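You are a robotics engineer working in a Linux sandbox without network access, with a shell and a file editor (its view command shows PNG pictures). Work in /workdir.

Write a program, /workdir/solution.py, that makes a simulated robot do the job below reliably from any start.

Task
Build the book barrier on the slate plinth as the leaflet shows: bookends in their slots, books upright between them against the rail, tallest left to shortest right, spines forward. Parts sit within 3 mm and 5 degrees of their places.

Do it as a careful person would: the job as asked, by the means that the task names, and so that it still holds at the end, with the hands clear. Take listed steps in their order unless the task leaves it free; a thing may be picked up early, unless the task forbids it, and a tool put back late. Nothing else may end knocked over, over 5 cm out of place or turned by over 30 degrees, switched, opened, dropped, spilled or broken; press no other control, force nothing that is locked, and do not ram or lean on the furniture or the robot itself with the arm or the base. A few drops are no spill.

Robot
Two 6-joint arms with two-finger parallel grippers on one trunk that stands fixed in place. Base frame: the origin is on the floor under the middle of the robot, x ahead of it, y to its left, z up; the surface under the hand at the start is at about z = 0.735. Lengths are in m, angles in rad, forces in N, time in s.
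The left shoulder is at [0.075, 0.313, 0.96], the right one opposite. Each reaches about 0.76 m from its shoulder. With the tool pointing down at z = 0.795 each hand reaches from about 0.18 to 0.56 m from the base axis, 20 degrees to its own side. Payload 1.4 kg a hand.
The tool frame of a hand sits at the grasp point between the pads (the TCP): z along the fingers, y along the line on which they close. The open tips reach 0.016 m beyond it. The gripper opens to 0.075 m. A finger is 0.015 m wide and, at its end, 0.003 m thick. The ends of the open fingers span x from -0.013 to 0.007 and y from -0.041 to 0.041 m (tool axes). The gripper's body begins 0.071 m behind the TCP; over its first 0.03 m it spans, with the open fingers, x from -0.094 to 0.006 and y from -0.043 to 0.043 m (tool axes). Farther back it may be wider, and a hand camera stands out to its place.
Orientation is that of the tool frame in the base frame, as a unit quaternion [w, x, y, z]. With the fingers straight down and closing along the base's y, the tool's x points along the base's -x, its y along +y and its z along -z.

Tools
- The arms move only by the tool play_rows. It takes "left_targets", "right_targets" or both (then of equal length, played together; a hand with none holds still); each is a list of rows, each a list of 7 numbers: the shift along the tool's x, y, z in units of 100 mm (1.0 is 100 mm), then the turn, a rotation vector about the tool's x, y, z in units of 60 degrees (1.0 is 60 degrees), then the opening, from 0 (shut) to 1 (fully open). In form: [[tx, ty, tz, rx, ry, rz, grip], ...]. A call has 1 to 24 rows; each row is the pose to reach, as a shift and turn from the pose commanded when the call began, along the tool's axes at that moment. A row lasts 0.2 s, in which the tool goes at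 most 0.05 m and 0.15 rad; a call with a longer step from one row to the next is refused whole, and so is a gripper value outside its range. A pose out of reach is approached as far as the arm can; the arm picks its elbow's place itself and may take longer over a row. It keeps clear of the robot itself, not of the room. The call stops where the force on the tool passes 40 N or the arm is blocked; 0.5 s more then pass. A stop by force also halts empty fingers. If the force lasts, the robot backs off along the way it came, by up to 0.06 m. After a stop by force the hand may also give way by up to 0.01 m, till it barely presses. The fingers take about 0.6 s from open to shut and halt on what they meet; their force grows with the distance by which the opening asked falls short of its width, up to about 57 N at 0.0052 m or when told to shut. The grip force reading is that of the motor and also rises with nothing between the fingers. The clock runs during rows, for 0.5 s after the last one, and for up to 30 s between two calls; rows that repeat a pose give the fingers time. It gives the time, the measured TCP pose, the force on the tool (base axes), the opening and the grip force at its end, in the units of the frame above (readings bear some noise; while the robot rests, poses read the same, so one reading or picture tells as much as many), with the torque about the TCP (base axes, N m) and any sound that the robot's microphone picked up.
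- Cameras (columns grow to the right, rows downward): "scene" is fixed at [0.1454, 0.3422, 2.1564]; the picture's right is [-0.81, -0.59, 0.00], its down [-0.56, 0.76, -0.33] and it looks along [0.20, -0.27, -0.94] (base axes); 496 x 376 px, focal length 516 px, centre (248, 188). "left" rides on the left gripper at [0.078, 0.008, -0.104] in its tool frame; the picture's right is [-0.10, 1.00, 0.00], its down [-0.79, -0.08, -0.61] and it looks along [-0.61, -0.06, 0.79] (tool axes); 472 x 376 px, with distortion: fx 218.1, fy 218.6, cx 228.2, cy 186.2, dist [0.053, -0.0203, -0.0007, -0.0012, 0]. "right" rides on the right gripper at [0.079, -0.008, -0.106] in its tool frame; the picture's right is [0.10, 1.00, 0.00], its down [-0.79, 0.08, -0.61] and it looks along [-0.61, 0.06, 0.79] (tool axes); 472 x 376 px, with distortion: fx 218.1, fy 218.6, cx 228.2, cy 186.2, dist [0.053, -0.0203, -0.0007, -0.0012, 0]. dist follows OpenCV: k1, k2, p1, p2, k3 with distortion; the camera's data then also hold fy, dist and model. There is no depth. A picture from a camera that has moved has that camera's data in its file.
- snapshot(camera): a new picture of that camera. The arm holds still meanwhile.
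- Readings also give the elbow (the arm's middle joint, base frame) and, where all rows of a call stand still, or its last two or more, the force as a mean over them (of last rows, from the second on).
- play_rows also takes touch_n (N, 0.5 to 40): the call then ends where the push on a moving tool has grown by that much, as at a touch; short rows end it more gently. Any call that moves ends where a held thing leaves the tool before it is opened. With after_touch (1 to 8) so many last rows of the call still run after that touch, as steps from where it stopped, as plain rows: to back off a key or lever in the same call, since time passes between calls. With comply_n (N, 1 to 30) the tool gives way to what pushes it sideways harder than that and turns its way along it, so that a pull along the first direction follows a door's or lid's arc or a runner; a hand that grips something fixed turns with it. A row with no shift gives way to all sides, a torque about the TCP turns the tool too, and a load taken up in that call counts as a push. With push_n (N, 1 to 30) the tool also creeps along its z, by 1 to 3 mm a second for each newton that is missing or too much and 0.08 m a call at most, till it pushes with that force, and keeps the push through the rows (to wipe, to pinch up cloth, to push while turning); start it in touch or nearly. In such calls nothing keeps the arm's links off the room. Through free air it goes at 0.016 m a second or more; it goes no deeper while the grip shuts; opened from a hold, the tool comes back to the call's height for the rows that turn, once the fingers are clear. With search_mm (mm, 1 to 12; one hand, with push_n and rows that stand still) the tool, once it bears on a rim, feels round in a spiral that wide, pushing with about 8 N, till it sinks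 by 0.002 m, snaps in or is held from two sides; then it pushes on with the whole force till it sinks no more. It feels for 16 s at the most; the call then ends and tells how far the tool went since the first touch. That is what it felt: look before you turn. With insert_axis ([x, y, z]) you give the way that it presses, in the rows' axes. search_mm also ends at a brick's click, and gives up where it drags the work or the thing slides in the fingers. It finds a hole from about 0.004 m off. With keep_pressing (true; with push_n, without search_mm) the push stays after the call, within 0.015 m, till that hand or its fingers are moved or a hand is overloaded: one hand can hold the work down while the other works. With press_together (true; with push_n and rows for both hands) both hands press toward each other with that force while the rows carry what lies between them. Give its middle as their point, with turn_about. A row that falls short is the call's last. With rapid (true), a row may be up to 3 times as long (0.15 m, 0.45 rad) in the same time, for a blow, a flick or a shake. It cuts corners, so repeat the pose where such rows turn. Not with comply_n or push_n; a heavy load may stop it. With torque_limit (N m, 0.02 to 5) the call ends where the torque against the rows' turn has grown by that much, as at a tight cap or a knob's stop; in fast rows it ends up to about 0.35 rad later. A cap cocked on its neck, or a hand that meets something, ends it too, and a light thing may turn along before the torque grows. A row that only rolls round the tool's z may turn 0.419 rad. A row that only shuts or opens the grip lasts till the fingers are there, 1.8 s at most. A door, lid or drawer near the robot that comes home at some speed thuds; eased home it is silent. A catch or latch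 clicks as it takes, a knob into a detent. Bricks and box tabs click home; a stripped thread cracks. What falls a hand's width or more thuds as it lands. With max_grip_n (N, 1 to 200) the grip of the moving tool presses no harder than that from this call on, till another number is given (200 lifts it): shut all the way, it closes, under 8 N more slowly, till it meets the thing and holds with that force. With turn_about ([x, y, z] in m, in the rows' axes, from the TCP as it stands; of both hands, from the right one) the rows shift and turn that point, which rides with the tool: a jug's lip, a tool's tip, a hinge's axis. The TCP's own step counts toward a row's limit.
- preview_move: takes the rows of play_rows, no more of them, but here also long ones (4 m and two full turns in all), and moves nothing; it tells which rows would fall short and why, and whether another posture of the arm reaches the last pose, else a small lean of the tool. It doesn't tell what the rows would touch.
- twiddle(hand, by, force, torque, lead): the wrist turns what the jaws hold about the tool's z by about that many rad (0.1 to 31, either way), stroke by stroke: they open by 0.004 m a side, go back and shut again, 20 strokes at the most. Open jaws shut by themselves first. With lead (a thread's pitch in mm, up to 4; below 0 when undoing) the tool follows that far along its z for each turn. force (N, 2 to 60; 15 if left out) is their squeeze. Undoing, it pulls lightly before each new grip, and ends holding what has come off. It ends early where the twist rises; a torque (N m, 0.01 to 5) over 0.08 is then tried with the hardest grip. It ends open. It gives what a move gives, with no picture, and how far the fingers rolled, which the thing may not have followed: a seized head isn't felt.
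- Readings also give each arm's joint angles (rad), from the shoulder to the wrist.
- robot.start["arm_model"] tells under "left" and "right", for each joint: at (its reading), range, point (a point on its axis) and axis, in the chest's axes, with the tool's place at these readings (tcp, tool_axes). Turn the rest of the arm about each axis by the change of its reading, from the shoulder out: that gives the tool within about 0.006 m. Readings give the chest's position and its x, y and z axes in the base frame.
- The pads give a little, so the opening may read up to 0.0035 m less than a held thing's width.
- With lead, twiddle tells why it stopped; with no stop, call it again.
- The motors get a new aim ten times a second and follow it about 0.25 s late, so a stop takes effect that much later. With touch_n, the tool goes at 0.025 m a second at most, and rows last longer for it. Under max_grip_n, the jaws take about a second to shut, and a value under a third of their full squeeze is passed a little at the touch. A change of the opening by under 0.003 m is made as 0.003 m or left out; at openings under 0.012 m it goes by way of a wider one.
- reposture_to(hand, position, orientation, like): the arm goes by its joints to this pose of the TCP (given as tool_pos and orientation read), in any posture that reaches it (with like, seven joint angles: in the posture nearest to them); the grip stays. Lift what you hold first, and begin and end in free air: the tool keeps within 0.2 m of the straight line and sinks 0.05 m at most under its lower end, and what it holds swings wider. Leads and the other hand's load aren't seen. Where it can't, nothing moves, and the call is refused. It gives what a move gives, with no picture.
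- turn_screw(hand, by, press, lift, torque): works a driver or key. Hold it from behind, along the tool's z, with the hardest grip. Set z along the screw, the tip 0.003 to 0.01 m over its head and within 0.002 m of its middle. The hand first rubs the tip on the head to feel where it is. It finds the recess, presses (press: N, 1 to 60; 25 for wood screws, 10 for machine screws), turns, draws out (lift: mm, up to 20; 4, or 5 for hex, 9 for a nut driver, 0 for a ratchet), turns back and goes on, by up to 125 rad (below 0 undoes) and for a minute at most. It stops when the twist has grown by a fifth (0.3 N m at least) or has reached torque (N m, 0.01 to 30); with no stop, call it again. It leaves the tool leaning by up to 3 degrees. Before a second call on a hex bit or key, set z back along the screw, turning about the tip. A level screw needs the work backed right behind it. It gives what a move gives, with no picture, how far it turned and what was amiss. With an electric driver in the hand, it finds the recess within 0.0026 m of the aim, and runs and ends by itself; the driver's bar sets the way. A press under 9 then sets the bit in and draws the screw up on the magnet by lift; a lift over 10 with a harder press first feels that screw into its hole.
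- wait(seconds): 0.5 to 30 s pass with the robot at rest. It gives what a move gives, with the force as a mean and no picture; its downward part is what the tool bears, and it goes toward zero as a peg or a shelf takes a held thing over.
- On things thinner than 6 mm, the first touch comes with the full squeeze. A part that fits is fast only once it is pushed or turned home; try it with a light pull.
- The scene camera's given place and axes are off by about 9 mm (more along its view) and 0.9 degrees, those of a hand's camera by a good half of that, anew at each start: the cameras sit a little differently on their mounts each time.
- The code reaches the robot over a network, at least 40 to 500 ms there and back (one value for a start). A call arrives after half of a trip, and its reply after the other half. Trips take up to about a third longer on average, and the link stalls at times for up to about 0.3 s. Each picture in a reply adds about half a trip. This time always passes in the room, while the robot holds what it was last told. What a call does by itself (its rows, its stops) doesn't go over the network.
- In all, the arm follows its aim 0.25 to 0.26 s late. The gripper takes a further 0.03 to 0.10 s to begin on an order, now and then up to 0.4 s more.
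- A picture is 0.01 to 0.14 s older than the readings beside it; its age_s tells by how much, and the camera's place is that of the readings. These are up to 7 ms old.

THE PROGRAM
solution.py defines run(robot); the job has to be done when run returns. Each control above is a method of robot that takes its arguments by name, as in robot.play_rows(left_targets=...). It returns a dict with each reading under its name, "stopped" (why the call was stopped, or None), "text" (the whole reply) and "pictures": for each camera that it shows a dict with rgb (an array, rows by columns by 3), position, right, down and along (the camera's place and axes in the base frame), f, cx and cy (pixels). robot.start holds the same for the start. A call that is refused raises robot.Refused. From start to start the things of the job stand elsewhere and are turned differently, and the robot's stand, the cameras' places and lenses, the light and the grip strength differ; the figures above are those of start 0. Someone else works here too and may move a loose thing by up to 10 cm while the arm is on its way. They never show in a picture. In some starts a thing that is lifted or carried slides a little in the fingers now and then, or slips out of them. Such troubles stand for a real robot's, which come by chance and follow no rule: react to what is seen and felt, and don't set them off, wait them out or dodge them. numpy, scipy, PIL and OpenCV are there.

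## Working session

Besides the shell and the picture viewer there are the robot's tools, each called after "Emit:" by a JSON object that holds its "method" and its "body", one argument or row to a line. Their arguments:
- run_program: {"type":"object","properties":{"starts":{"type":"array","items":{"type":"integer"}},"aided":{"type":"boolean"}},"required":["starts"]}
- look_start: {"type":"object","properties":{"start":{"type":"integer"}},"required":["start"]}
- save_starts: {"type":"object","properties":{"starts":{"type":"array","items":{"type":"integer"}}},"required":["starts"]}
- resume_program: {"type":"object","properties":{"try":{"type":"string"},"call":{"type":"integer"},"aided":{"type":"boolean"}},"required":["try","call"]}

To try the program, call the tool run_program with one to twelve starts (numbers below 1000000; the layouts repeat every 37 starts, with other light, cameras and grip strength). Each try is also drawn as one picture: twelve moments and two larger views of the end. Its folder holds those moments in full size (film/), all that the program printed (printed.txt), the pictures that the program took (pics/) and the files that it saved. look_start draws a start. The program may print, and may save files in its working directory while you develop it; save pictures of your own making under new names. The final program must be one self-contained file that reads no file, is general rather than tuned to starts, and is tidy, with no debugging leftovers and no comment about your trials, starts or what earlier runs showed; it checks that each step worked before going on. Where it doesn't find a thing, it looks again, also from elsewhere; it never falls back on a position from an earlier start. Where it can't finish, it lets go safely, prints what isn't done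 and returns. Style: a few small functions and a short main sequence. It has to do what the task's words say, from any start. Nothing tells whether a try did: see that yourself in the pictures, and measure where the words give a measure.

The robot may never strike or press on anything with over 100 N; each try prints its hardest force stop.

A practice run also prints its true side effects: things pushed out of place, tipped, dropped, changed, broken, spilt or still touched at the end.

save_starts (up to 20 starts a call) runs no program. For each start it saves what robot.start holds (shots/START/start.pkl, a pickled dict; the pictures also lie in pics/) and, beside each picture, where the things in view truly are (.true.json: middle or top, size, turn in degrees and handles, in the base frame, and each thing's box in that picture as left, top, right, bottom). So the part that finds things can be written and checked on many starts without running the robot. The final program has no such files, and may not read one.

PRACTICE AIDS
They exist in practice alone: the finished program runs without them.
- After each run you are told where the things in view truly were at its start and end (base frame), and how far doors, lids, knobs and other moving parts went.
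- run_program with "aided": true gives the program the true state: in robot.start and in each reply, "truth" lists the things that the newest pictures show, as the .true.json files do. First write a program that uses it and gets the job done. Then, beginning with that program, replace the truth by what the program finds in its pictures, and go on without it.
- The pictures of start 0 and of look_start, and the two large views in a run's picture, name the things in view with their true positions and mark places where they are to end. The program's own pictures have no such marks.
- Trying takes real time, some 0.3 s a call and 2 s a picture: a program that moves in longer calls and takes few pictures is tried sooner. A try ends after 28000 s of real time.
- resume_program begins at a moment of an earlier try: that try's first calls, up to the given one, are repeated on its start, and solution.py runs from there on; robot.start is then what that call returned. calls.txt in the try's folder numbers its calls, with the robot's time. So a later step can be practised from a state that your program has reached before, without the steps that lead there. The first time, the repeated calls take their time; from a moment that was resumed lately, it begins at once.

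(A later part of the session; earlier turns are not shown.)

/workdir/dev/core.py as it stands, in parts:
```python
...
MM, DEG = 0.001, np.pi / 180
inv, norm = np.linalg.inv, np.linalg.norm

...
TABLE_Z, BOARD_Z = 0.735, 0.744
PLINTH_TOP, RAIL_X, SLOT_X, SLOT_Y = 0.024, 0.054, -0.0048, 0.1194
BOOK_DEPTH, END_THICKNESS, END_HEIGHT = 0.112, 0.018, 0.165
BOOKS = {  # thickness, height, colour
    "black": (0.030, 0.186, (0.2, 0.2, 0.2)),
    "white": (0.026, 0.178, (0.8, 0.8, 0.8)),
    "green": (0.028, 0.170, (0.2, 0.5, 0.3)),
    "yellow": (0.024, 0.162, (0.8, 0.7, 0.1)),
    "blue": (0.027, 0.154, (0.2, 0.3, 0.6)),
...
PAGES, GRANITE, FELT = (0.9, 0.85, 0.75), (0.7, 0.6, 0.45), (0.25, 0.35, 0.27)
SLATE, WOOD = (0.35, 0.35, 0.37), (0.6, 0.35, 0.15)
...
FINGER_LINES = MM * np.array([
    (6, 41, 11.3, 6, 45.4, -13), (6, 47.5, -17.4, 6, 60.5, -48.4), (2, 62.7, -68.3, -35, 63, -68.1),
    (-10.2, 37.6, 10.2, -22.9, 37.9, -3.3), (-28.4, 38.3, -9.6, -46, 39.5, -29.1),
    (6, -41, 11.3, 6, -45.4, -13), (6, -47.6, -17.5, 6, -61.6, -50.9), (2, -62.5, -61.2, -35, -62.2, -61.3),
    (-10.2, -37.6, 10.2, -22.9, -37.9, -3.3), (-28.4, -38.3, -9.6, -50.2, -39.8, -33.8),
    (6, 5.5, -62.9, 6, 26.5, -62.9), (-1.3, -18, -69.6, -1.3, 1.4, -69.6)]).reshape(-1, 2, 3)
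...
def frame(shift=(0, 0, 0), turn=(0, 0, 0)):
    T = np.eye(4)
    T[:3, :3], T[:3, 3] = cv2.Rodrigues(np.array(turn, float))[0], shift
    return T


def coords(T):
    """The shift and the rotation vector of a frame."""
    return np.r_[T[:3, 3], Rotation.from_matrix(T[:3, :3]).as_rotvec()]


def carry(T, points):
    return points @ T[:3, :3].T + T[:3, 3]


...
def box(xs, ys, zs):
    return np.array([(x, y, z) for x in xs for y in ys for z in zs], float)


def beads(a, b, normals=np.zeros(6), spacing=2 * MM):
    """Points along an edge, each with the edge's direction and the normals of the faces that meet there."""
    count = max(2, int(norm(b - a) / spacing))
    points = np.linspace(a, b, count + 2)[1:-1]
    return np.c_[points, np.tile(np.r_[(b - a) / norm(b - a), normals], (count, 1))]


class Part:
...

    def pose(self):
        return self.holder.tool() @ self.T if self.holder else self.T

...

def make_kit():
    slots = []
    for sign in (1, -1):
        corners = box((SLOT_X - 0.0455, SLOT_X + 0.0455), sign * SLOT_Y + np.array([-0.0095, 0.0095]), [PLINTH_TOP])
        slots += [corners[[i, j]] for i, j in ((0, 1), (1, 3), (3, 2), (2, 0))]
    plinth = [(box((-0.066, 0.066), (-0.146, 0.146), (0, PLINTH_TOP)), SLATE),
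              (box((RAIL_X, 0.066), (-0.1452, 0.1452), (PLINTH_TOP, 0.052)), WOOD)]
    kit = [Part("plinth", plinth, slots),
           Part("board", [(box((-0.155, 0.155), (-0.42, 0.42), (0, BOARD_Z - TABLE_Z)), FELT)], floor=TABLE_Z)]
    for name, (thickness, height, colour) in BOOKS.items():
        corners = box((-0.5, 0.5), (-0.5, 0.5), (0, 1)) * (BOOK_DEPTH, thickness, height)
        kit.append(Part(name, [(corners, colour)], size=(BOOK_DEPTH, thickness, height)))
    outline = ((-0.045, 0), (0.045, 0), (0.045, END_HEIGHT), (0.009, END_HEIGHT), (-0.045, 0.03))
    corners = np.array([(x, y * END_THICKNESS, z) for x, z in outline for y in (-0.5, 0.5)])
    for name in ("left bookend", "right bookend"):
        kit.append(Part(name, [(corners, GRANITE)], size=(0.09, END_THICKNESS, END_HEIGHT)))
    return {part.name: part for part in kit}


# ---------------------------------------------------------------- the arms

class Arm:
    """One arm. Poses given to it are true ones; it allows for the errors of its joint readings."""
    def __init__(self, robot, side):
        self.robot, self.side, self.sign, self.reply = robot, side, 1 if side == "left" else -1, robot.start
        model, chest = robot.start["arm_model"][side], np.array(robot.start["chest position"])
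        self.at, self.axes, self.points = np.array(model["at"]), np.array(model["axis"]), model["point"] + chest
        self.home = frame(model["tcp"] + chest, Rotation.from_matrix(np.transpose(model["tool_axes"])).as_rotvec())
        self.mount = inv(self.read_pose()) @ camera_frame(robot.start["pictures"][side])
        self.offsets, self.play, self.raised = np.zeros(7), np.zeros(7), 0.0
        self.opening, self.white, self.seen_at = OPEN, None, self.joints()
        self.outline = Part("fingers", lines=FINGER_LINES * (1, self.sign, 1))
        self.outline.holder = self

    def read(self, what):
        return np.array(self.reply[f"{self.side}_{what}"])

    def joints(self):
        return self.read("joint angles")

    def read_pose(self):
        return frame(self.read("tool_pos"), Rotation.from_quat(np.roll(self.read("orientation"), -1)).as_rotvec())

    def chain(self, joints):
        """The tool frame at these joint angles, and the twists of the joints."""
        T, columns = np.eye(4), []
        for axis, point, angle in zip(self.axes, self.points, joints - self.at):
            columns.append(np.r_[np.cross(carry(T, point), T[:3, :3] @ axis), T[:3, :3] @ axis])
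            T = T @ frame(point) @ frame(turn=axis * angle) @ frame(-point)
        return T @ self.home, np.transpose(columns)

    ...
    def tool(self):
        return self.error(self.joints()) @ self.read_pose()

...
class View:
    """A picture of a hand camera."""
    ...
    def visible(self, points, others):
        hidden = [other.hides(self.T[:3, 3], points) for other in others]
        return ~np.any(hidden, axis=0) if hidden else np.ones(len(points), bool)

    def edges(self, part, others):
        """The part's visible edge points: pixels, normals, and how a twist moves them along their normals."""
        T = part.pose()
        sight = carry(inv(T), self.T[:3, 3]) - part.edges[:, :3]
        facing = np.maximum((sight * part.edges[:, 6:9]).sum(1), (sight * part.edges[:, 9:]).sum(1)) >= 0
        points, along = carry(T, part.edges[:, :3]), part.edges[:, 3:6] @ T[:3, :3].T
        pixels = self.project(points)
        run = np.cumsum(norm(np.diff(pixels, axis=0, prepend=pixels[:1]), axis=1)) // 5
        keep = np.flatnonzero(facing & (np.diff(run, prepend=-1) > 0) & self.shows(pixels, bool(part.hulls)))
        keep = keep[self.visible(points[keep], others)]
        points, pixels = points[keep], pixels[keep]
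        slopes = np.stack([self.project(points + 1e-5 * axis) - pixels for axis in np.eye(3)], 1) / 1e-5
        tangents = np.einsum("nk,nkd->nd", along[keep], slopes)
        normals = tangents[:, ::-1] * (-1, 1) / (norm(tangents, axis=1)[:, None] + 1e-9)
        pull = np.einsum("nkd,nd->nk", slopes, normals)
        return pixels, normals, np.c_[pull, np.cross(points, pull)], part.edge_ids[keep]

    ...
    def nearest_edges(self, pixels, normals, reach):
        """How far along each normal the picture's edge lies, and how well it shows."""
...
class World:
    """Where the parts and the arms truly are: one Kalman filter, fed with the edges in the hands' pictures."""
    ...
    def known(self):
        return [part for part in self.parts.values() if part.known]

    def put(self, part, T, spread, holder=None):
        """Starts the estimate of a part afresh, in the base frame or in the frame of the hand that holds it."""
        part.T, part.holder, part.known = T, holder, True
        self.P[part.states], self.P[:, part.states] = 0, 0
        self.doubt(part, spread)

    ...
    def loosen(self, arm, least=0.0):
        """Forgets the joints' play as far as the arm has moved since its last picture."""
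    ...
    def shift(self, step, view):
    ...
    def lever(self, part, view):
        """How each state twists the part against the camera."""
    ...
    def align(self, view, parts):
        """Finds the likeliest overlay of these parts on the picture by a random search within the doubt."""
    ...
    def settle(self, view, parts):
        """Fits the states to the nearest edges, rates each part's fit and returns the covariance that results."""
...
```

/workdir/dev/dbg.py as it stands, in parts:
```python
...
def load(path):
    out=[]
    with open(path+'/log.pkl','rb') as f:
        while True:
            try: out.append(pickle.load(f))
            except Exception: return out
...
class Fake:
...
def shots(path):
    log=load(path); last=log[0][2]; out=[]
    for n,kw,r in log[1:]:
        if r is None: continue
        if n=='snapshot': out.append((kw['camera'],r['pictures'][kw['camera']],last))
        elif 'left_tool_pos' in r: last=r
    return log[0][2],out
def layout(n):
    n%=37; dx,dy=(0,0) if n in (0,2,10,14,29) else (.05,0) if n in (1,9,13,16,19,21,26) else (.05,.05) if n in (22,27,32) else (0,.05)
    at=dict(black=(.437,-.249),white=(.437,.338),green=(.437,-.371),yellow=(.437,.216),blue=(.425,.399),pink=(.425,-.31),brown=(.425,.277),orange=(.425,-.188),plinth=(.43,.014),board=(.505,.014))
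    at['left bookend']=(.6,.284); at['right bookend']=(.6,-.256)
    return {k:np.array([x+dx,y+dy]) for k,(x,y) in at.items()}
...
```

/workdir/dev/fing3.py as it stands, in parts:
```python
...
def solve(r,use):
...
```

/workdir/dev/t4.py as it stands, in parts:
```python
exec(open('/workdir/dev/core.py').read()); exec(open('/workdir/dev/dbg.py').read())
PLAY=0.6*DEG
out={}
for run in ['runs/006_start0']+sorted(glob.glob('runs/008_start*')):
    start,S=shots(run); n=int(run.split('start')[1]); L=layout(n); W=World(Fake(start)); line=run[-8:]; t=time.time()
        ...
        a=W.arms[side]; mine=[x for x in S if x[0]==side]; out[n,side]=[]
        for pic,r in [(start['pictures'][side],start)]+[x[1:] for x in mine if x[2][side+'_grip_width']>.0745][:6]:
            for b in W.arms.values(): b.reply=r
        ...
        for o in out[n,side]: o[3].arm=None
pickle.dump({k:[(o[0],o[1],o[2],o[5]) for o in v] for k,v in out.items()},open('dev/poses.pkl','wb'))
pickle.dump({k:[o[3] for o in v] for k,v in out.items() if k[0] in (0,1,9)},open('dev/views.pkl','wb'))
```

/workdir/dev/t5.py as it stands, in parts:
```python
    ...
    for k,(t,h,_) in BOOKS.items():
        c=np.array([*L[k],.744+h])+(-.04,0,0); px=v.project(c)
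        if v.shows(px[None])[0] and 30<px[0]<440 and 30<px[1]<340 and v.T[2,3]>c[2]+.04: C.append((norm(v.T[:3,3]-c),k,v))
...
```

View /workdir/view/a.png

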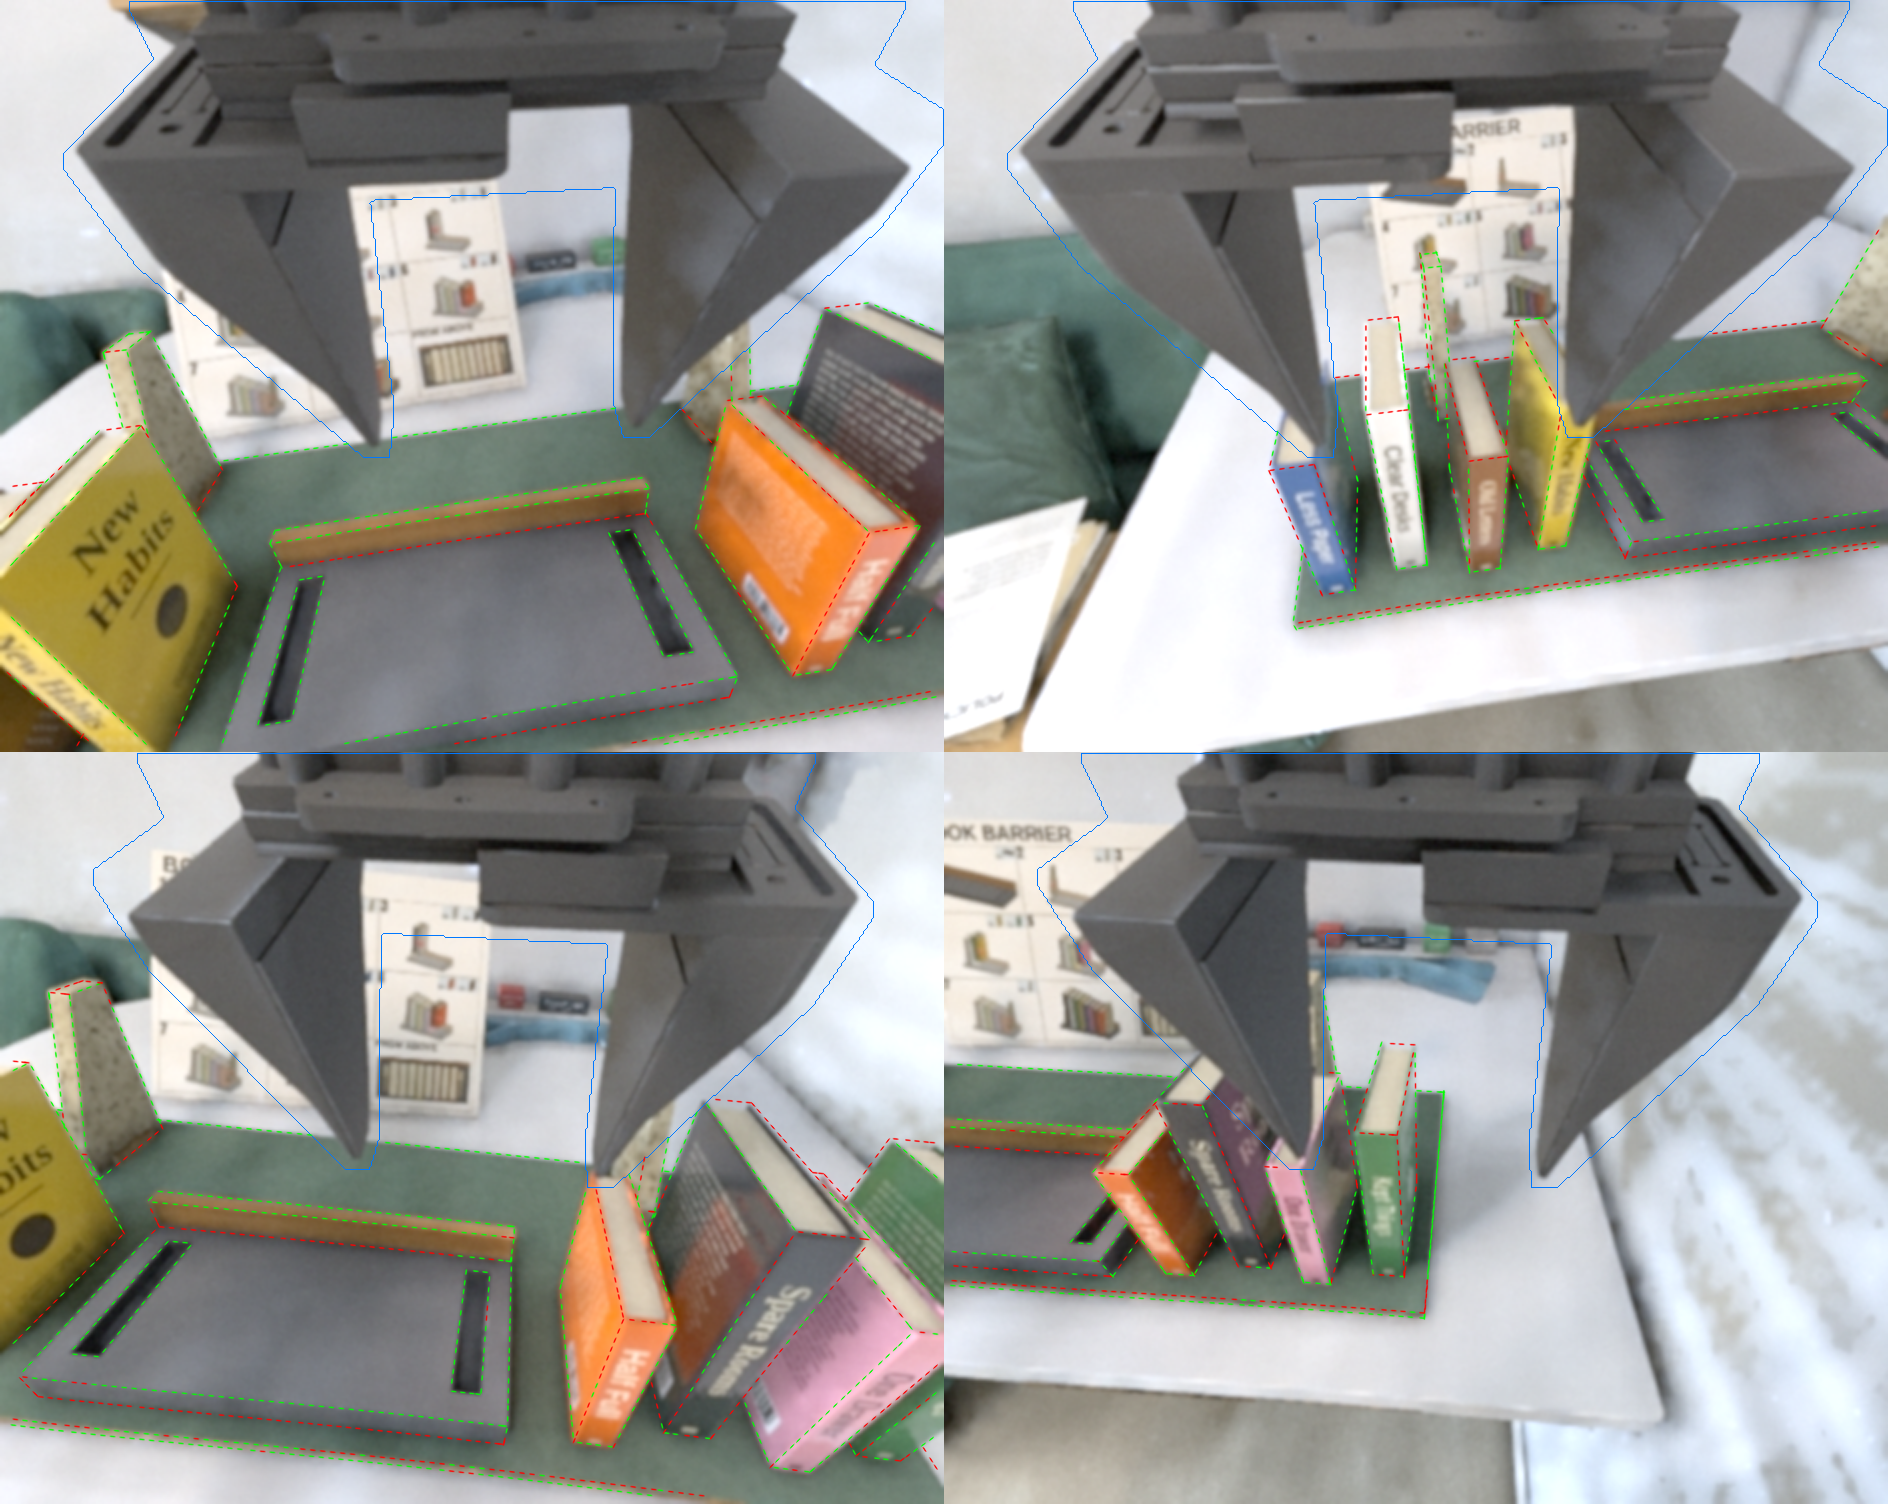

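```bash
cd /workdir; sed -i 's/+(-.04,0,0); px/+(-.045,0,0); px/' dev/t5.py; python dev/t5.py
```

```text
(no output)
```

View /workdir/view/a.png

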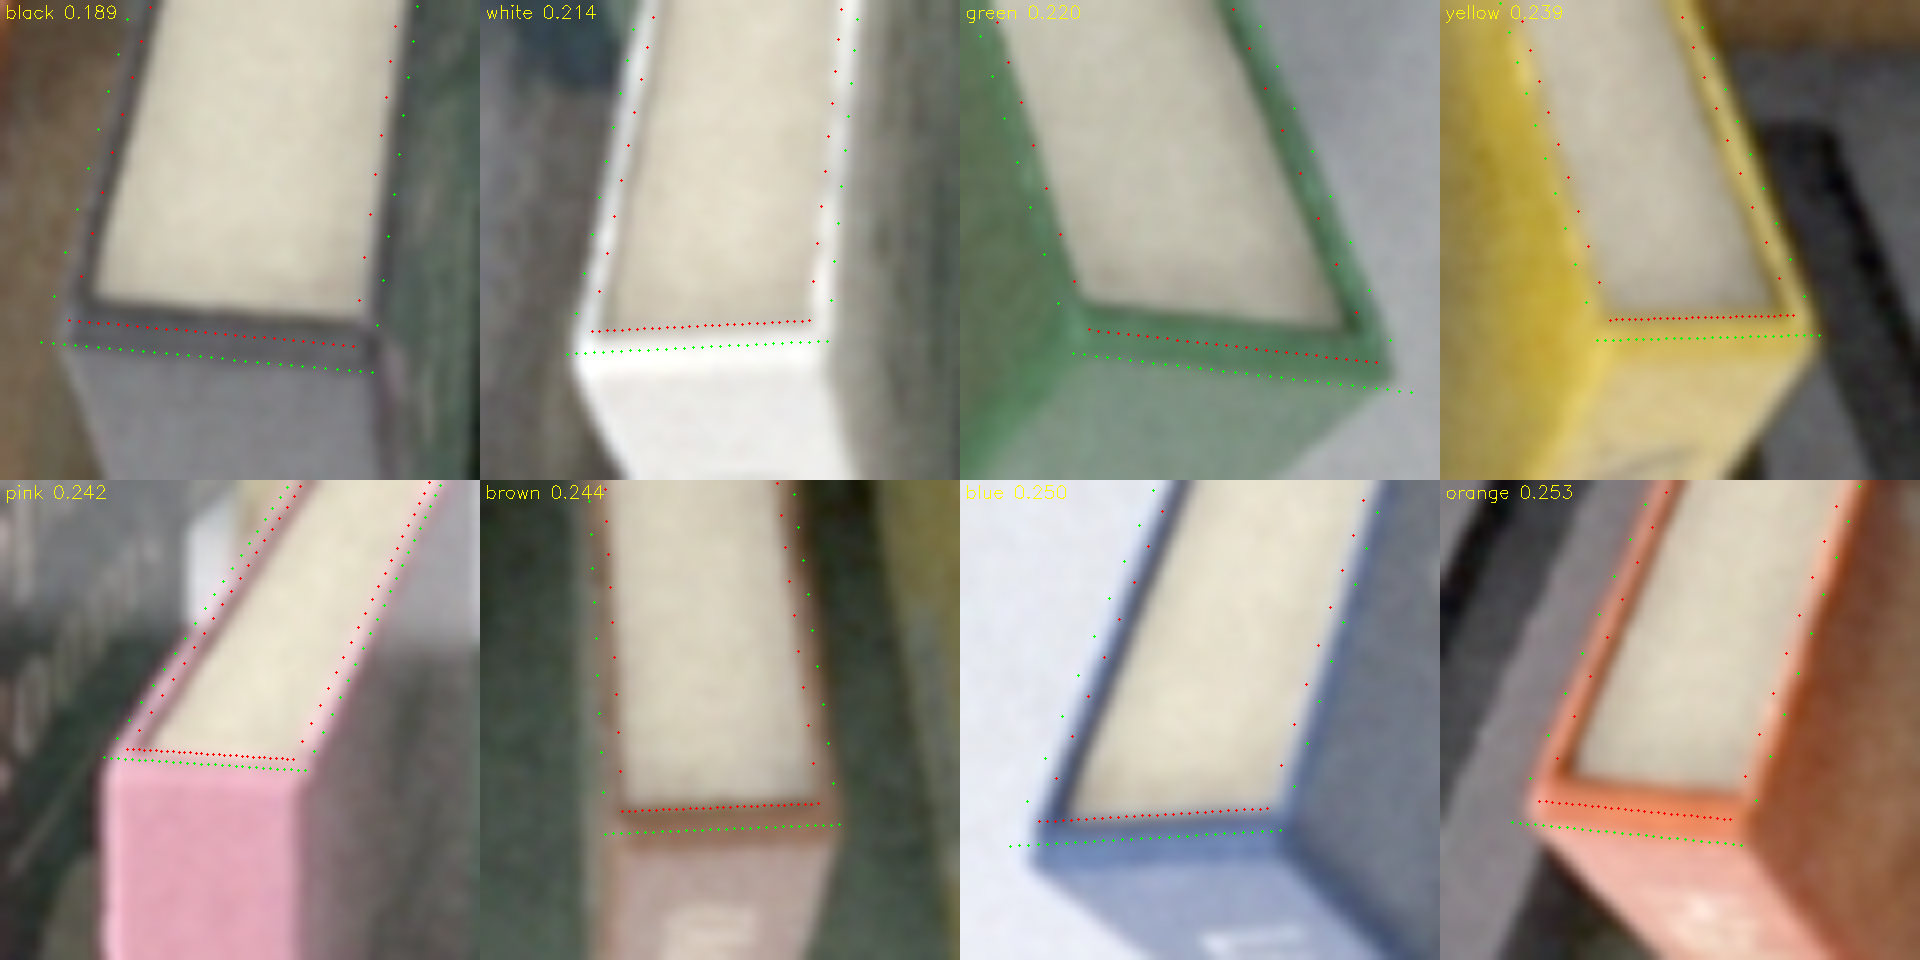

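```bash
cd /workdir; python - <<'E'
s=open('dev/core.py').read()
a=s.index('def beads'); b=s.index('    def pose(self):')
s=s[:a]+'''def edge(a, b, faces=(UP, UP), facing=(1, 2)):
    """Points along an edge, each with its direction, the normals of the two faces that meet there,
    and the least and the most of these that may face the camera for the edge to show."""
    a, b = np.array(a), np.array(b)
    points = np.linspace(a, b, max(2, int(norm(b - a) / (2 * MM))) + 2)[1:-1]
    return np.c_[points, np.tile(np.r_[(b - a) / norm(b - a), *faces, facing], (len(points), 1))]


def hull_edges(corners):
    hull = ConvexHull(corners)
    normals = hull.equations[:, :3]
    return [edge(*corners[np.intersect1d(hull.simplices[i], hull.simplices[j])], normals[[i, j]])
            for i, near in enumerate(hull.neighbors) for j in near if j > i and normals[i] @ normals[j] < 0.999]


def book_edges(thickness, height):
    """A hardback's edges; on its top, the borders between the cover and the sunken pages show best."""
    x, y, low, back = BOOK_DEPTH / 2, thickness / 2, height - SUNK, (-1, 0, 0)
    inner, spine = y - COVER, SPINE - x
    edges = [edge((-x, -y, 0), (-x, y, 0), (back, back)), edge((-x, -y, height), (-x, y, height), (back, UP), (1, 1)),
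             edge((spine, -inner, height), (spine, inner, height), (back, UP), (2, 2)),
             edge((x - SUNK, -inner, low), (x - SUNK, inner, low))]
    for k in (1, -1):
        out = (0, k, 0)
        edges += [edge((end * x, k * y, 0), (end * x, k * y, height), (out, (end, 0, 0))) for end in (1, -1)]
        edges += [edge((-x, k * y, 0), (x, k * y, 0), (out, out)),
                  edge((-x, k * y, height), (x, k * y, height), (out, UP), (1, 1)),
                  edge((spine, k * inner, height), (x, k * inner, height), (out, UP), (2, 2)),
                  edge((spine, -k * inner, low), (x - SUNK, -k * inner, low), (out, UP), (2, 2))]
    return edges


class Part:
    """A rigid thing made of coloured convex solids, with the edges and surface spots that it is known by."""

    def __init__(self, name, solids, edges, size=None, floor=BOARD_Z):
        self.name, self.size, self.floor = name, size, floor
        self.T, self.holder, self.known, self.fit, self.shown = np.eye(4), None, False, 0.0, 0
        self.edges, self.edge_ids = np.vstack(edges), np.repeat(range(len(edges)), [len(e) for e in edges])
        self.hulls, spots, rng = [], [], np.random.default_rng(0)
        for corners, colour in solids:
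            hull = ConvexHull(corners)
            self.hulls.append(np.unique(hull.equations.round(7), axis=0))
            for (a, b, c), normal in zip(corners[hull.simplices], hull.equations[:, :3]):
                paint = PAGES if name in BOOKS and max(normal[0], normal[2]) > 0.5 else colour
                area = norm(np.cross(b - a, c - a)) / 24
                spots += [np.r_[w @ [a, b, c], normal * area, paint] for w in rng.dirichlet((1.5, 1.5, 1.5), 12)]
        self.spots = np.array(spots)

'''+s[b:]
a=s.index('def make_kit'); b=s.index('# ---------------------------------------------------------------- the arms')
s=s[:a]+'''def make_kit():
    slab = box((-0.066, 0.066), (-0.146, 0.146), (0, PLINTH_TOP))
    rail = box((RAIL_X, 0.066), (-0.1452, 0.1452), (PLINTH_TOP, 0.052))
    edges = hull_edges(slab) + hull_edges(rail)
    for k in (1, -1):
        rim = box((-0.0455, 0.0455), (-0.0095, 0.0095), [0]) + (SLOT_X, k * SLOT_Y, PLINTH_TOP)
        edges += [edge(rim[i], rim[j]) for i, j in ((0, 1), (1, 3), (3, 2), (2, 0))]
    board = box((-0.155, 0.155), (-0.42, 0.42), (0, BOARD_Z - TABLE_Z))
    kit = [Part("plinth", [(slab, SLATE), (rail, WOOD)], edges),
           Part("board", [(board, FELT)], hull_edges(board), floor=TABLE_Z)]
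    for name, (thickness, height, colour) in BOOKS.items():
        size = (BOOK_DEPTH, thickness, height)
        kit.append(Part(name, [(box((-0.5, 0.5), (-0.5, 0.5), (0, 1)) * size, colour)], book_edges(*size[1:]), size))
    outline = ((-0.045, 0), (0.045, 0), (0.045, END_HEIGHT), (0.009, END_HEIGHT), (-0.045, 0.03))
    wedge = np.array([(x, y * END_THICKNESS, z) for x, z in outline for y in (-0.5, 0.5)])
    for name in ("left bookend", "right bookend"):
        kit.append(Part(name, [(wedge, GRANITE)], hull_edges(wedge), (0.09, END_THICKNESS, END_HEIGHT)))
    return {part.name: part for part in kit}


'''+s[b:]
s=s.replace('inv, norm = np.linalg.inv, np.linalg.norm','UP = (0, 0, 1)\ninv, norm = np.linalg.inv, np.linalg.norm')
s=s.replace('BOOKS = {  #','COVER, SPINE, SUNK = 0.002, 0.004, 0.003\nBOOKS = {  #')
s=s.replace('Part("fingers", lines=FINGER_LINES * (1, self.sign, 1))','Part("fingers", [], [edge(a, b, facing=(0, 2)) for a, b in FINGER_LINES * (1, self.sign, 1)])')
s=s.replace('''        facing = np.maximum((sight * part.edges[:, 6:9]).sum(1), (sight * part.edges[:, 9:]).sum(1)) >= 0
''','''        faces = (np.einsum("nd,nkd->nk", sight, part.edges[:, 6:12].reshape(-1, 2, 3)) > 0).sum(1)
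        facing = (faces >= part.edges[:, 12]) & (faces <= part.edges[:, 13])
''')
s=s.replace("keep = keep[self.visible(points[keep], others)]","keep = keep[self.visible(points[keep], [o for o in others if o is not part or len(o.hulls) > 1])]")
open('dev/core.py','w').write(s)
E
cat > dev/t6.py <<'E'
exec(open('/workdir/dev/core.py').read()); exec(open('/workdir/dev/dbg.py').read())
import collections
PLAY=0.6*DEG
acc=collections.defaultdict(list); out={}; est=collections.defaultdict(list); VV={}
for run in ['runs/006_start0']+sorted(glob.glob('runs/008_start*')):
    start,S=shots(run); n=int(run.split('start')[1]); L=layout(n); W=World(Fake(start)); fs=[]
    for k,p in W.parts.items(): W.put(p,frame((*L[k],p.floor)),(.7,.7,0,0,0,0.05) if k!='plinth' else (0,)*6)
    for side in ('left','right'):
        a=W.arms[side]; mine=[x for x in S if x[0]==side]; out[n,side]=[]
        for pic,r in [(start['pictures'][side],start)]+[x[1:] for x in mine if x[2][side+'_grip_width']>.0745][:6]:
            for b in W.arms.values(): b.reply=r
            W.drift[:]=0; v=View(a,pic,W.arms.values()); W.align(v,[a.outline]); W.P=W.settle(v,[a.outline])
        for i in ((3,2,1,0,4) if n else range(len(mine))):
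            _,pic,r=mine[i]
            for b in W.arms.values(): b.reply=r
            W.loosen(a); W.drift[:]=0
            v=View(a,pic,W.arms.values()); K=W.known()
            W.align(v,K); W.align(v,K); P=W.settle(v,K)
            f=sum(p.fit*p.shown for p in K)/max(1,sum(p.shown for p in K)); fs.append(f)
            if f>0.5:
                W.P=P; A=W.lever(W.parts['plinth'],v); out[n,side].append((a.joints(),a.read_pose(),a.tool(),A@P@A.T))
                for p in K:
                    px,nn,pull,ids=v.edges(p,K)
                    if not len(px): continue
                    off,w=v.nearest_edges(px,nn,2.5)
                    for e in np.unique(ids): acc['book' if p.name in BOOKS else p.name[-7:],e].append(np.c_[pull[:,:3]/1000,off,w][ids==e])
            else: W.shift(-W.drift.copy(),v)
    for k,p in W.parts.items(): est[k].append(p.T[:2,3]-L[k])
    print(n,round(np.mean(fs),2),round(min(fs),2),end='; ')
print()
pickle.dump(out,open('dev/poses.pkl','wb'))
for k in est: print(k,np.round(np.mean(est[k],0)*1000,2),np.round(np.std(est[k],0)*1000,2),end='; ')
print()
kit=make_kit()
for (k,e) in sorted(acc):
    D=np.vstack(acc[k,e]); p=kit[{'book':'black','bookend':'left bookend'}.get(k,k)]; E=p.edges[p.edge_ids==e]
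    if len(D)<200: continue
    d=np.zeros(3)
    for it in range(10):
        r=D[:,3]-D[:,:3]@d; w=D[:,4]/(1+(r/.7)**2)**2; d=np.linalg.solve((D[:,:3].T*w)@D[:,:3]+len(D)*.003*np.eye(3),D[:,:3].T@(w*D[:,3]))
    print(k,e,np.round(E[:,:3].mean(0)*1000,1),'xyz'[np.abs(E[0,3:6]).argmax()],len(D),'w %.2f'%D[:,4].mean(),'d',np.round(d,2),'mad %.2f'%np.median(np.abs(r[D[:,4]>.3])))
E
python dev/t6.py
```

```text
0 0.74 0.29; 1 0.7 0.65; 10 0.7 0.61; 13 0.67 0.59; 2 0.72 0.65; 22 0.64 0.6; 27 0.72 0.68; 3 0.71 0.64; 32 0.69 0.63; 5 0.69 0.63; 6 0.74 0.69; 8 0.71 0.64; 9 0.68 0.63; 
plinth [-0.  0.] [0. 0.]; board [ 0.36 -0.33] [0.18 0.19]; black [-0.01 -0.58] [0.19 0.1 ]; white [0.29 0.54] [0.2  0.15]; green [ 0.4  -0.77] [0.28 0.16]; yellow [0.32 0.27] [0.13 0.08]; blue [-0.13  0.37] [0.23 0.28]; pink [ 0.72 -0.51] [0.17 0.15]; brown [0.19 0.13] [0.18 0.17]; orange [ 0.63 -0.46] [0.16 0.11]; left bookend [0.58 0.31] [0.2  0.12]; right bookend [ 0.58 -0.62] [0.2  0.12]; 
board 0 [-155.    0.    0.] y 6444 w 1.00 d [0.15 0.   0.1 ] mad 0.16
board 6 [  -0. -420.    9.] x 676 w 0.98 d [-0.   -0.64 -0.71] mad 0.14
board 8 [155.   0.   9.] y 7161 w 1.00 d [ 0.01 -0.   -0.52] mad 0.14
board 10 [-155.    0.    9.] y 6852 w 0.93 d [ 0.02  0.   -0.27] mad 1.13
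board 11 [ -0. 420.   9.] x 256 w 1.00 d [-0.    0.21 -0.54] mad 0.09
book 0 [-56.  -0.   0.] y 1545 w 0.96 d [-0.06  0.    0.88] mad 0.31
book 2 [-52.   0. 186.] y 1800 w 0.99 d [-0.07  0.   -0.18] mad 0.24
book 3 [ 53.   0. 183.] y 1830 w 0.96 d [-0.22  0.    0.66] mad 0.30
book 4 [56. 15. 93.] z 3670 w 0.95 d [-0.1  -0.05  0.  ] mad 0.16
book 5 [-56.  15.  93.] z 8212 w 0.95 d [ 0.3  -0.12  0.  ] mad 0.33
book 6 [-0. 15.  0.] x 2826 w 0.97 d [ 0.   -0.1   0.06] mad 0.15
book 7 [ -0.  15. 186.] x 4089 w 0.99 d [ 0.    0.25 -0.22] mad 0.42
book 8 [  2.  13. 186.] x 2942 w 1.00 d [-0.   -0.16 -0.28] mad 0.17
book 9 [  0.5 -13.  183. ] x 3058 w 0.98 d [0.   0.28 0.34] mad 0.18
book 10 [ 56. -15.  93.] z 4249 w 0.92 d [ 0.02  0.11 -0.  ] mad 0.20
book 11 [-56. -15.  93.] z 8233 w 0.98 d [-0.05  0.36  0.  ] mad 0.29
book 12 [ -0. -15.   0.] x 3758 w 0.85 d [0.   0.08 0.47] mad 0.24
book 13 [ -0. -15. 186.] x 3649 w 0.99 d [-0.   -0.13 -0.02] mad 0.25
book 14 [  2. -13. 186.] x 3538 w 1.00 d [-0.    0.09 -0.72] mad 0.39
book 15 [  0.5  13.  183. ] x 3788 w 1.00 d [-0.   -0.22  0.25] mad 0.22
bookend 0 [-0. -9.  0.] x 898 w 0.68 d [ 0.    0.74 -1.38] mad 1.07
bookend 3 [-0.  9.  0.] x 807 w 0.75 d [ 0.   -1.08 -0.27] mad 1.27
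bookend 4 [45.  -9.  82.5] z 2110 w 0.98 d [-0.    0.13 -0.  ] mad 0.12
bookend 5 [-45.  -9.  15.] z 278 w 0.86 d [ 0.09 -0.21 -0.  ] mad 0.29
bookend 6 [ 27.  -9. 165.] x 590 w 0.99 d [ 0.   -0.14 -0.09] mad 0.22
bookend 7 [-18.   -9.   97.5] z 2921 w 0.99 d [-0.08 -0.07  0.03] mad 0.11
bookend 8 [ 45.   0. 165.] y 390 w 0.99 d [0.13 0.   0.16] mad 0.25
bookend 9 [45.   9.  82.5] z 1804 w 0.97 d [ 0.26 -0.05  0.  ] mad 0.13
bookend 10 [  9.   0. 165.] y 526 w 0.82 d [ 1.05 -0.    0.07] mad 0.52
bookend 11 [ 27.   9. 165.] x 625 w 0.94 d [-0.   -0.03  0.37] mad 0.24
bookend 12 [-45.   9.  15.] z 234 w 0.66 d [ 0.28 -0.05 -0.  ] mad 0.44
bookend 13 [-18.    9.   97.5] z 2916 w 0.85 d [-0.1  -0.02  0.04] mad 0.27
plinth 0 [-66.   0.   0.] y 4137 w 0.66 d [ 1.3   0.   -0.52] mad 0.67
plinth 1 [  0. 146.   0.] x 478 w 0.62 d [ 0.   -0.71  0.25] mad 0.42
plinth 2 [   0. -146.    0.] x 434 w 0.65 d [0.   0.82 0.1 ] mad 0.50
plinth 5 [ -66. -146.   12.] z 238 w 0.57 d [0.26 0.1  0.  ] mad 0.22
plinth 6 [   0. -146.   24.] x 2140 w 0.91 d [ 0.   -0.21 -0.13] mad 0.11
plinth 9 [-66. 146.  12.] z 251 w 0.39 d [ 0.12 -0.62 -0.  ] mad 0.57
plinth 10 [-66.   0.  24.] y 5769 w 0.96 d [-0.06 -0.    0.03] mad 0.17
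plinth 11 [  0. 146.  24.] x 2278 w 0.98 d [-0.    0.15 -0.07] mad 0.10
plinth 12 [54.  0. 24.] y 5543 w 0.93 d [ 2.17 -0.   -0.4 ] mad 0.27
plinth 17 [  54.  -145.2   38. ] z 445 w 0.96 d [ 0.74 -0.23  0.  ] mad 0.15
plinth 20 [66.  0. 52.] y 5435 w 1.00 d [-0.23 -0.    0.09] mad 0.10
plinth 21 [ 54.  145.2  38. ] z 434 w 0.93 d [0.83 0.26 0.  ] mad 0.28
plinth 22 [54.  0. 52.] y 5598 w 0.99 d [-0.08 -0.   -0.05] mad 0.20
plinth 24 [-50.3 119.4  24. ] y 415 w 1.00 d [-0.05  0.    0.06] mad 0.11
plinth 25 [ -4.8 128.9  24. ] x 1779 w 1.00 d [-0.   -0.03 -0.05] mad 0.07
plinth 26 [ 40.7 119.4  24. ] y 327 w 0.95 d [ 0.02 -0.   -0.31] mad 0.18
plinth 27 [ -4.8 109.9  24. ] x 1781 w 1.00 d [0.   0.14 0.01] mad 0.11
plinth 28 [ -50.3 -119.4   24. ] y 402 w 1.00 d [-0.05  0.   -0.01] mad 0.10
plinth 29 [  -4.8 -109.9   24. ] x 1956 w 1.00 d [ 0.   -0.18 -0.1 ] mad 0.11
plinth 30 [  40.7 -119.4   24. ] y 332 w 0.96 d [-0.1   0.   -0.16] mad 0.16
plinth 31 [  -4.8 -128.9   24. ] x 1759 w 1.00 d [-0.    0.03  0.06] mad 0.10
```

```bash
cd /workdir; cat > dev/t7.py <<'E'
exec(open('/workdir/dev/core.py').read()); exec(open('/workdir/dev/dbg.py').read())
from scipy.optimize import least_squares
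D=pickle.load(open('dev/poses.pkl','rb'))
def grav(a,q):
    T,J=a.chain(q); tau=np.zeros(7)
    # point masses: elbow, wrist, hand
    Ts=np.eye(4); pts=[]
    for axis,point,angle in zip(a.axes,a.points,q-a.at):
        pts.append(carry(Ts,point)); Ts=Ts@frame(point)@frame(turn=axis*angle)@frame(-point)
    for m,p,upto in ((1.0,pts[3],3),(0.8,pts[4],4),(0.5,pts[5],5),(0.8,carry(T,np.array([0,0,-.1])),7)):
        v=J[:3]+np.cross(J[3:].T,p).T; tau[:upto]-=9.81*m*v[2,:upto]
    return tau
def fit(key,model):
    n,side=key; start=load('runs/006_start0' if n==0 else f'runs/008_start{n}')[0][2]; a=Arm(Fake(start),side); O=D[key]
    G=[grav(a,o[0]) for o in O]
    def res(x,raw=False):
        out=[]
        for (q,Tr,Tt,C),g in zip(O,G):
            dq=x[:7]*DEG+(x[13:20]*g*DEG if 'g' in model else 0); B=frame(x[7:10]*MM,x[10:13]*DEG) if 'b' in model else np.eye(4)
            Tl=frame(x[20:23]*MM,x[23:26]*DEG) if 't' in model else np.eye(4)
            Tp=B@a.chain(q+dq)[0]@inv(a.chain(q)[0])@Tr@Tl
            out.append(np.r_[(Tt[:3,3]-Tp[:3,3])/MM,coords(Tt@inv(Tp))[3:]/DEG])
        out=np.array(out)
        if raw: return out
        return np.r_[(out*[1,1,1,5,5,5]).ravel(),x[:7]/3,x[7:10]/5,x[10:13]/1,x[13:20]/1,x[20:23]/5,x[23:]/2]
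    r=least_squares(res,np.zeros(26),loss='soft_l1'); return r.x,res(r.x,True)
for side in ('left','right'):
    for model in ('','b','g','t','bg','gt'):
        x,r=fit((0,side),model); print(side,model.ljust(3),len(r),np.round(np.sqrt((r**2).mean(0)),2),'dq',np.round(x[[0,1,3,4,5,6]],1),np.round(x[7:13],1) if 'b' in model else '',np.round(x[[14,16,17,18,19]],2) if 'g' in model else '',np.round(x[20:],1) if 't' in model else '')
for model in ('','b','g','t'):
    R=[];X=[]
    for key in D:
        if key[0]: x,r=fit(key,model); R.append(r); X.append(x)
    R=np.vstack(R); X=np.array(X); print(model,np.round(np.sqrt((R**2).mean(0)),2),'\n  mean',np.round(X.mean(0),2)[np.abs(X).max(0)>1e-3],'\n  sd',np.round(X.std(0),2)[np.abs(X).max(0)>1e-3])
E
python dev/t7.py
```

```text
left     28 [1.62 2.74 2.32 0.44 0.31 0.26] dq [-1.2  1.2 -1.1  2.3 -0.3  2.1]   
left b   28 [1.08 0.79 1.66 0.22 0.23 0.19] dq [-1.   0.3 -0.5  3.5 -0.   3.5] [10.8  3.5 -4.2 -0.  -0.4 -1. ]  
left g   28 [1.56 2.89 1.97 0.42 0.33 0.24] dq [-1.2  1.8 -2.1  2.4 -0.3  2.1]  [-0.07  0.17 -0.21  0.98 -0.  ] 
left t   28 [1.72 1.39 3.11 0.26 0.23 0.19] dq [-0.3  0.7 -0.6  3.3 -0.   2.3]   [-6.2  0.4  5.4  0.2 -0.4 -0.9]
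left bg  28 [0.92 0.75 1.51 0.19 0.18 0.18] dq [-1.  -0.1 -0.4  3.6  0.1  3.6] [12.2  2.2 -5.1 -0.1 -0.4 -1.2] [ 0.04 -0.04  0.52  0.71  0.06] 
left gt  28 [1.31 1.38 3.1  0.24 0.22 0.19] dq [-0.3  0.6 -0.8  3.2  0.   2.5]  [-0.01  0.02  0.42  1.39  0.1 ] [-6.4  0.2  6.   0.3 -0.5 -0.8]
right     31 [1.27 1.94 0.98 0.32 0.25 0.22] dq [-1.2  0.1  0.2  0.7 -2.  -0.6]   
right b   31 [0.74 1.43 0.73 0.1  0.14 0.2 ] dq [-1.3  0.3  0.1  1.3 -2.   0.1] [ 8.6 -5.6 -2.2 -0.1 -0.5  0.8]  
right g   31 [1.29 1.91 0.96 0.29 0.25 0.19] dq [-1.2  0.2 -0.1  0.8 -1.9 -0.6]  [-0.    0.05  0.05  1.2  -0.03] 
right t   31 [1.01 2.21 1.2  0.24 0.13 0.19] dq [-1.   0.3  0.1  1.2 -1.9 -0.3]   [-1.9 -0.6  0.5 -0.3 -0.4 -0. ]
right bg  31 [0.64 1.28 0.67 0.07 0.13 0.17] dq [-1.3  0.1 -0.1  1.2 -2.   0.1] [ 9.3 -4.3 -2.5  0.  -0.6  0.8] [0.02 0.03 0.31 1.03 0.01] 
right gt  31 [0.97 2.25 1.09 0.19 0.11 0.16] dq [-1.   0.4 -0.2  1.4 -2.  -0.3]  [-0.01  0.02  0.09  1.61  0.08] [-2.  -0.7  0.8 -0.2 -0.5 -0.1]
 [1.6  2.92 3.08 0.33 0.19 0.16] 
  mean [ 0.34 -0.72  0.44 -0.28  0.51  0.08] 
  sd [0.89 1.7  1.69 2.04 1.48 2.03]
b [0.38 0.4  0.39 0.12 0.09 0.13] 
  mean [-0.74  0.53  0.39 -0.92 -0.02 -0.3   5.43 -0.23  0.84  0.03 -0.73 -0.16] 
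  sd [0.73 0.22 0.33 1.98 1.53 2.   5.84 5.22 0.97 0.22 0.24 0.81]
g [1.18 3.01 1.58 0.29 0.2  0.15] 
  mean [ 0.37 -1.47 -0.29 -0.43  0.47  0.11  0.11  0.13  0.63  1.15 -0.  ] 
  sd [0.9  2.5  2.29 2.22 1.48 2.05 0.12 0.17 0.9  1.15 0.01]
t [0.44 0.41 1.67 0.09 0.06 0.15] 
  mean [-0.13  0.68 -0.68  0.18  0.11 -0.17  2.83 -0.72 -3.72 -0.   -0.87  0.31] 
  sd [0.44 0.28 0.34 2.1  1.61 1.29 7.77 2.11 3.36 0.21 0.35 0.65]
```

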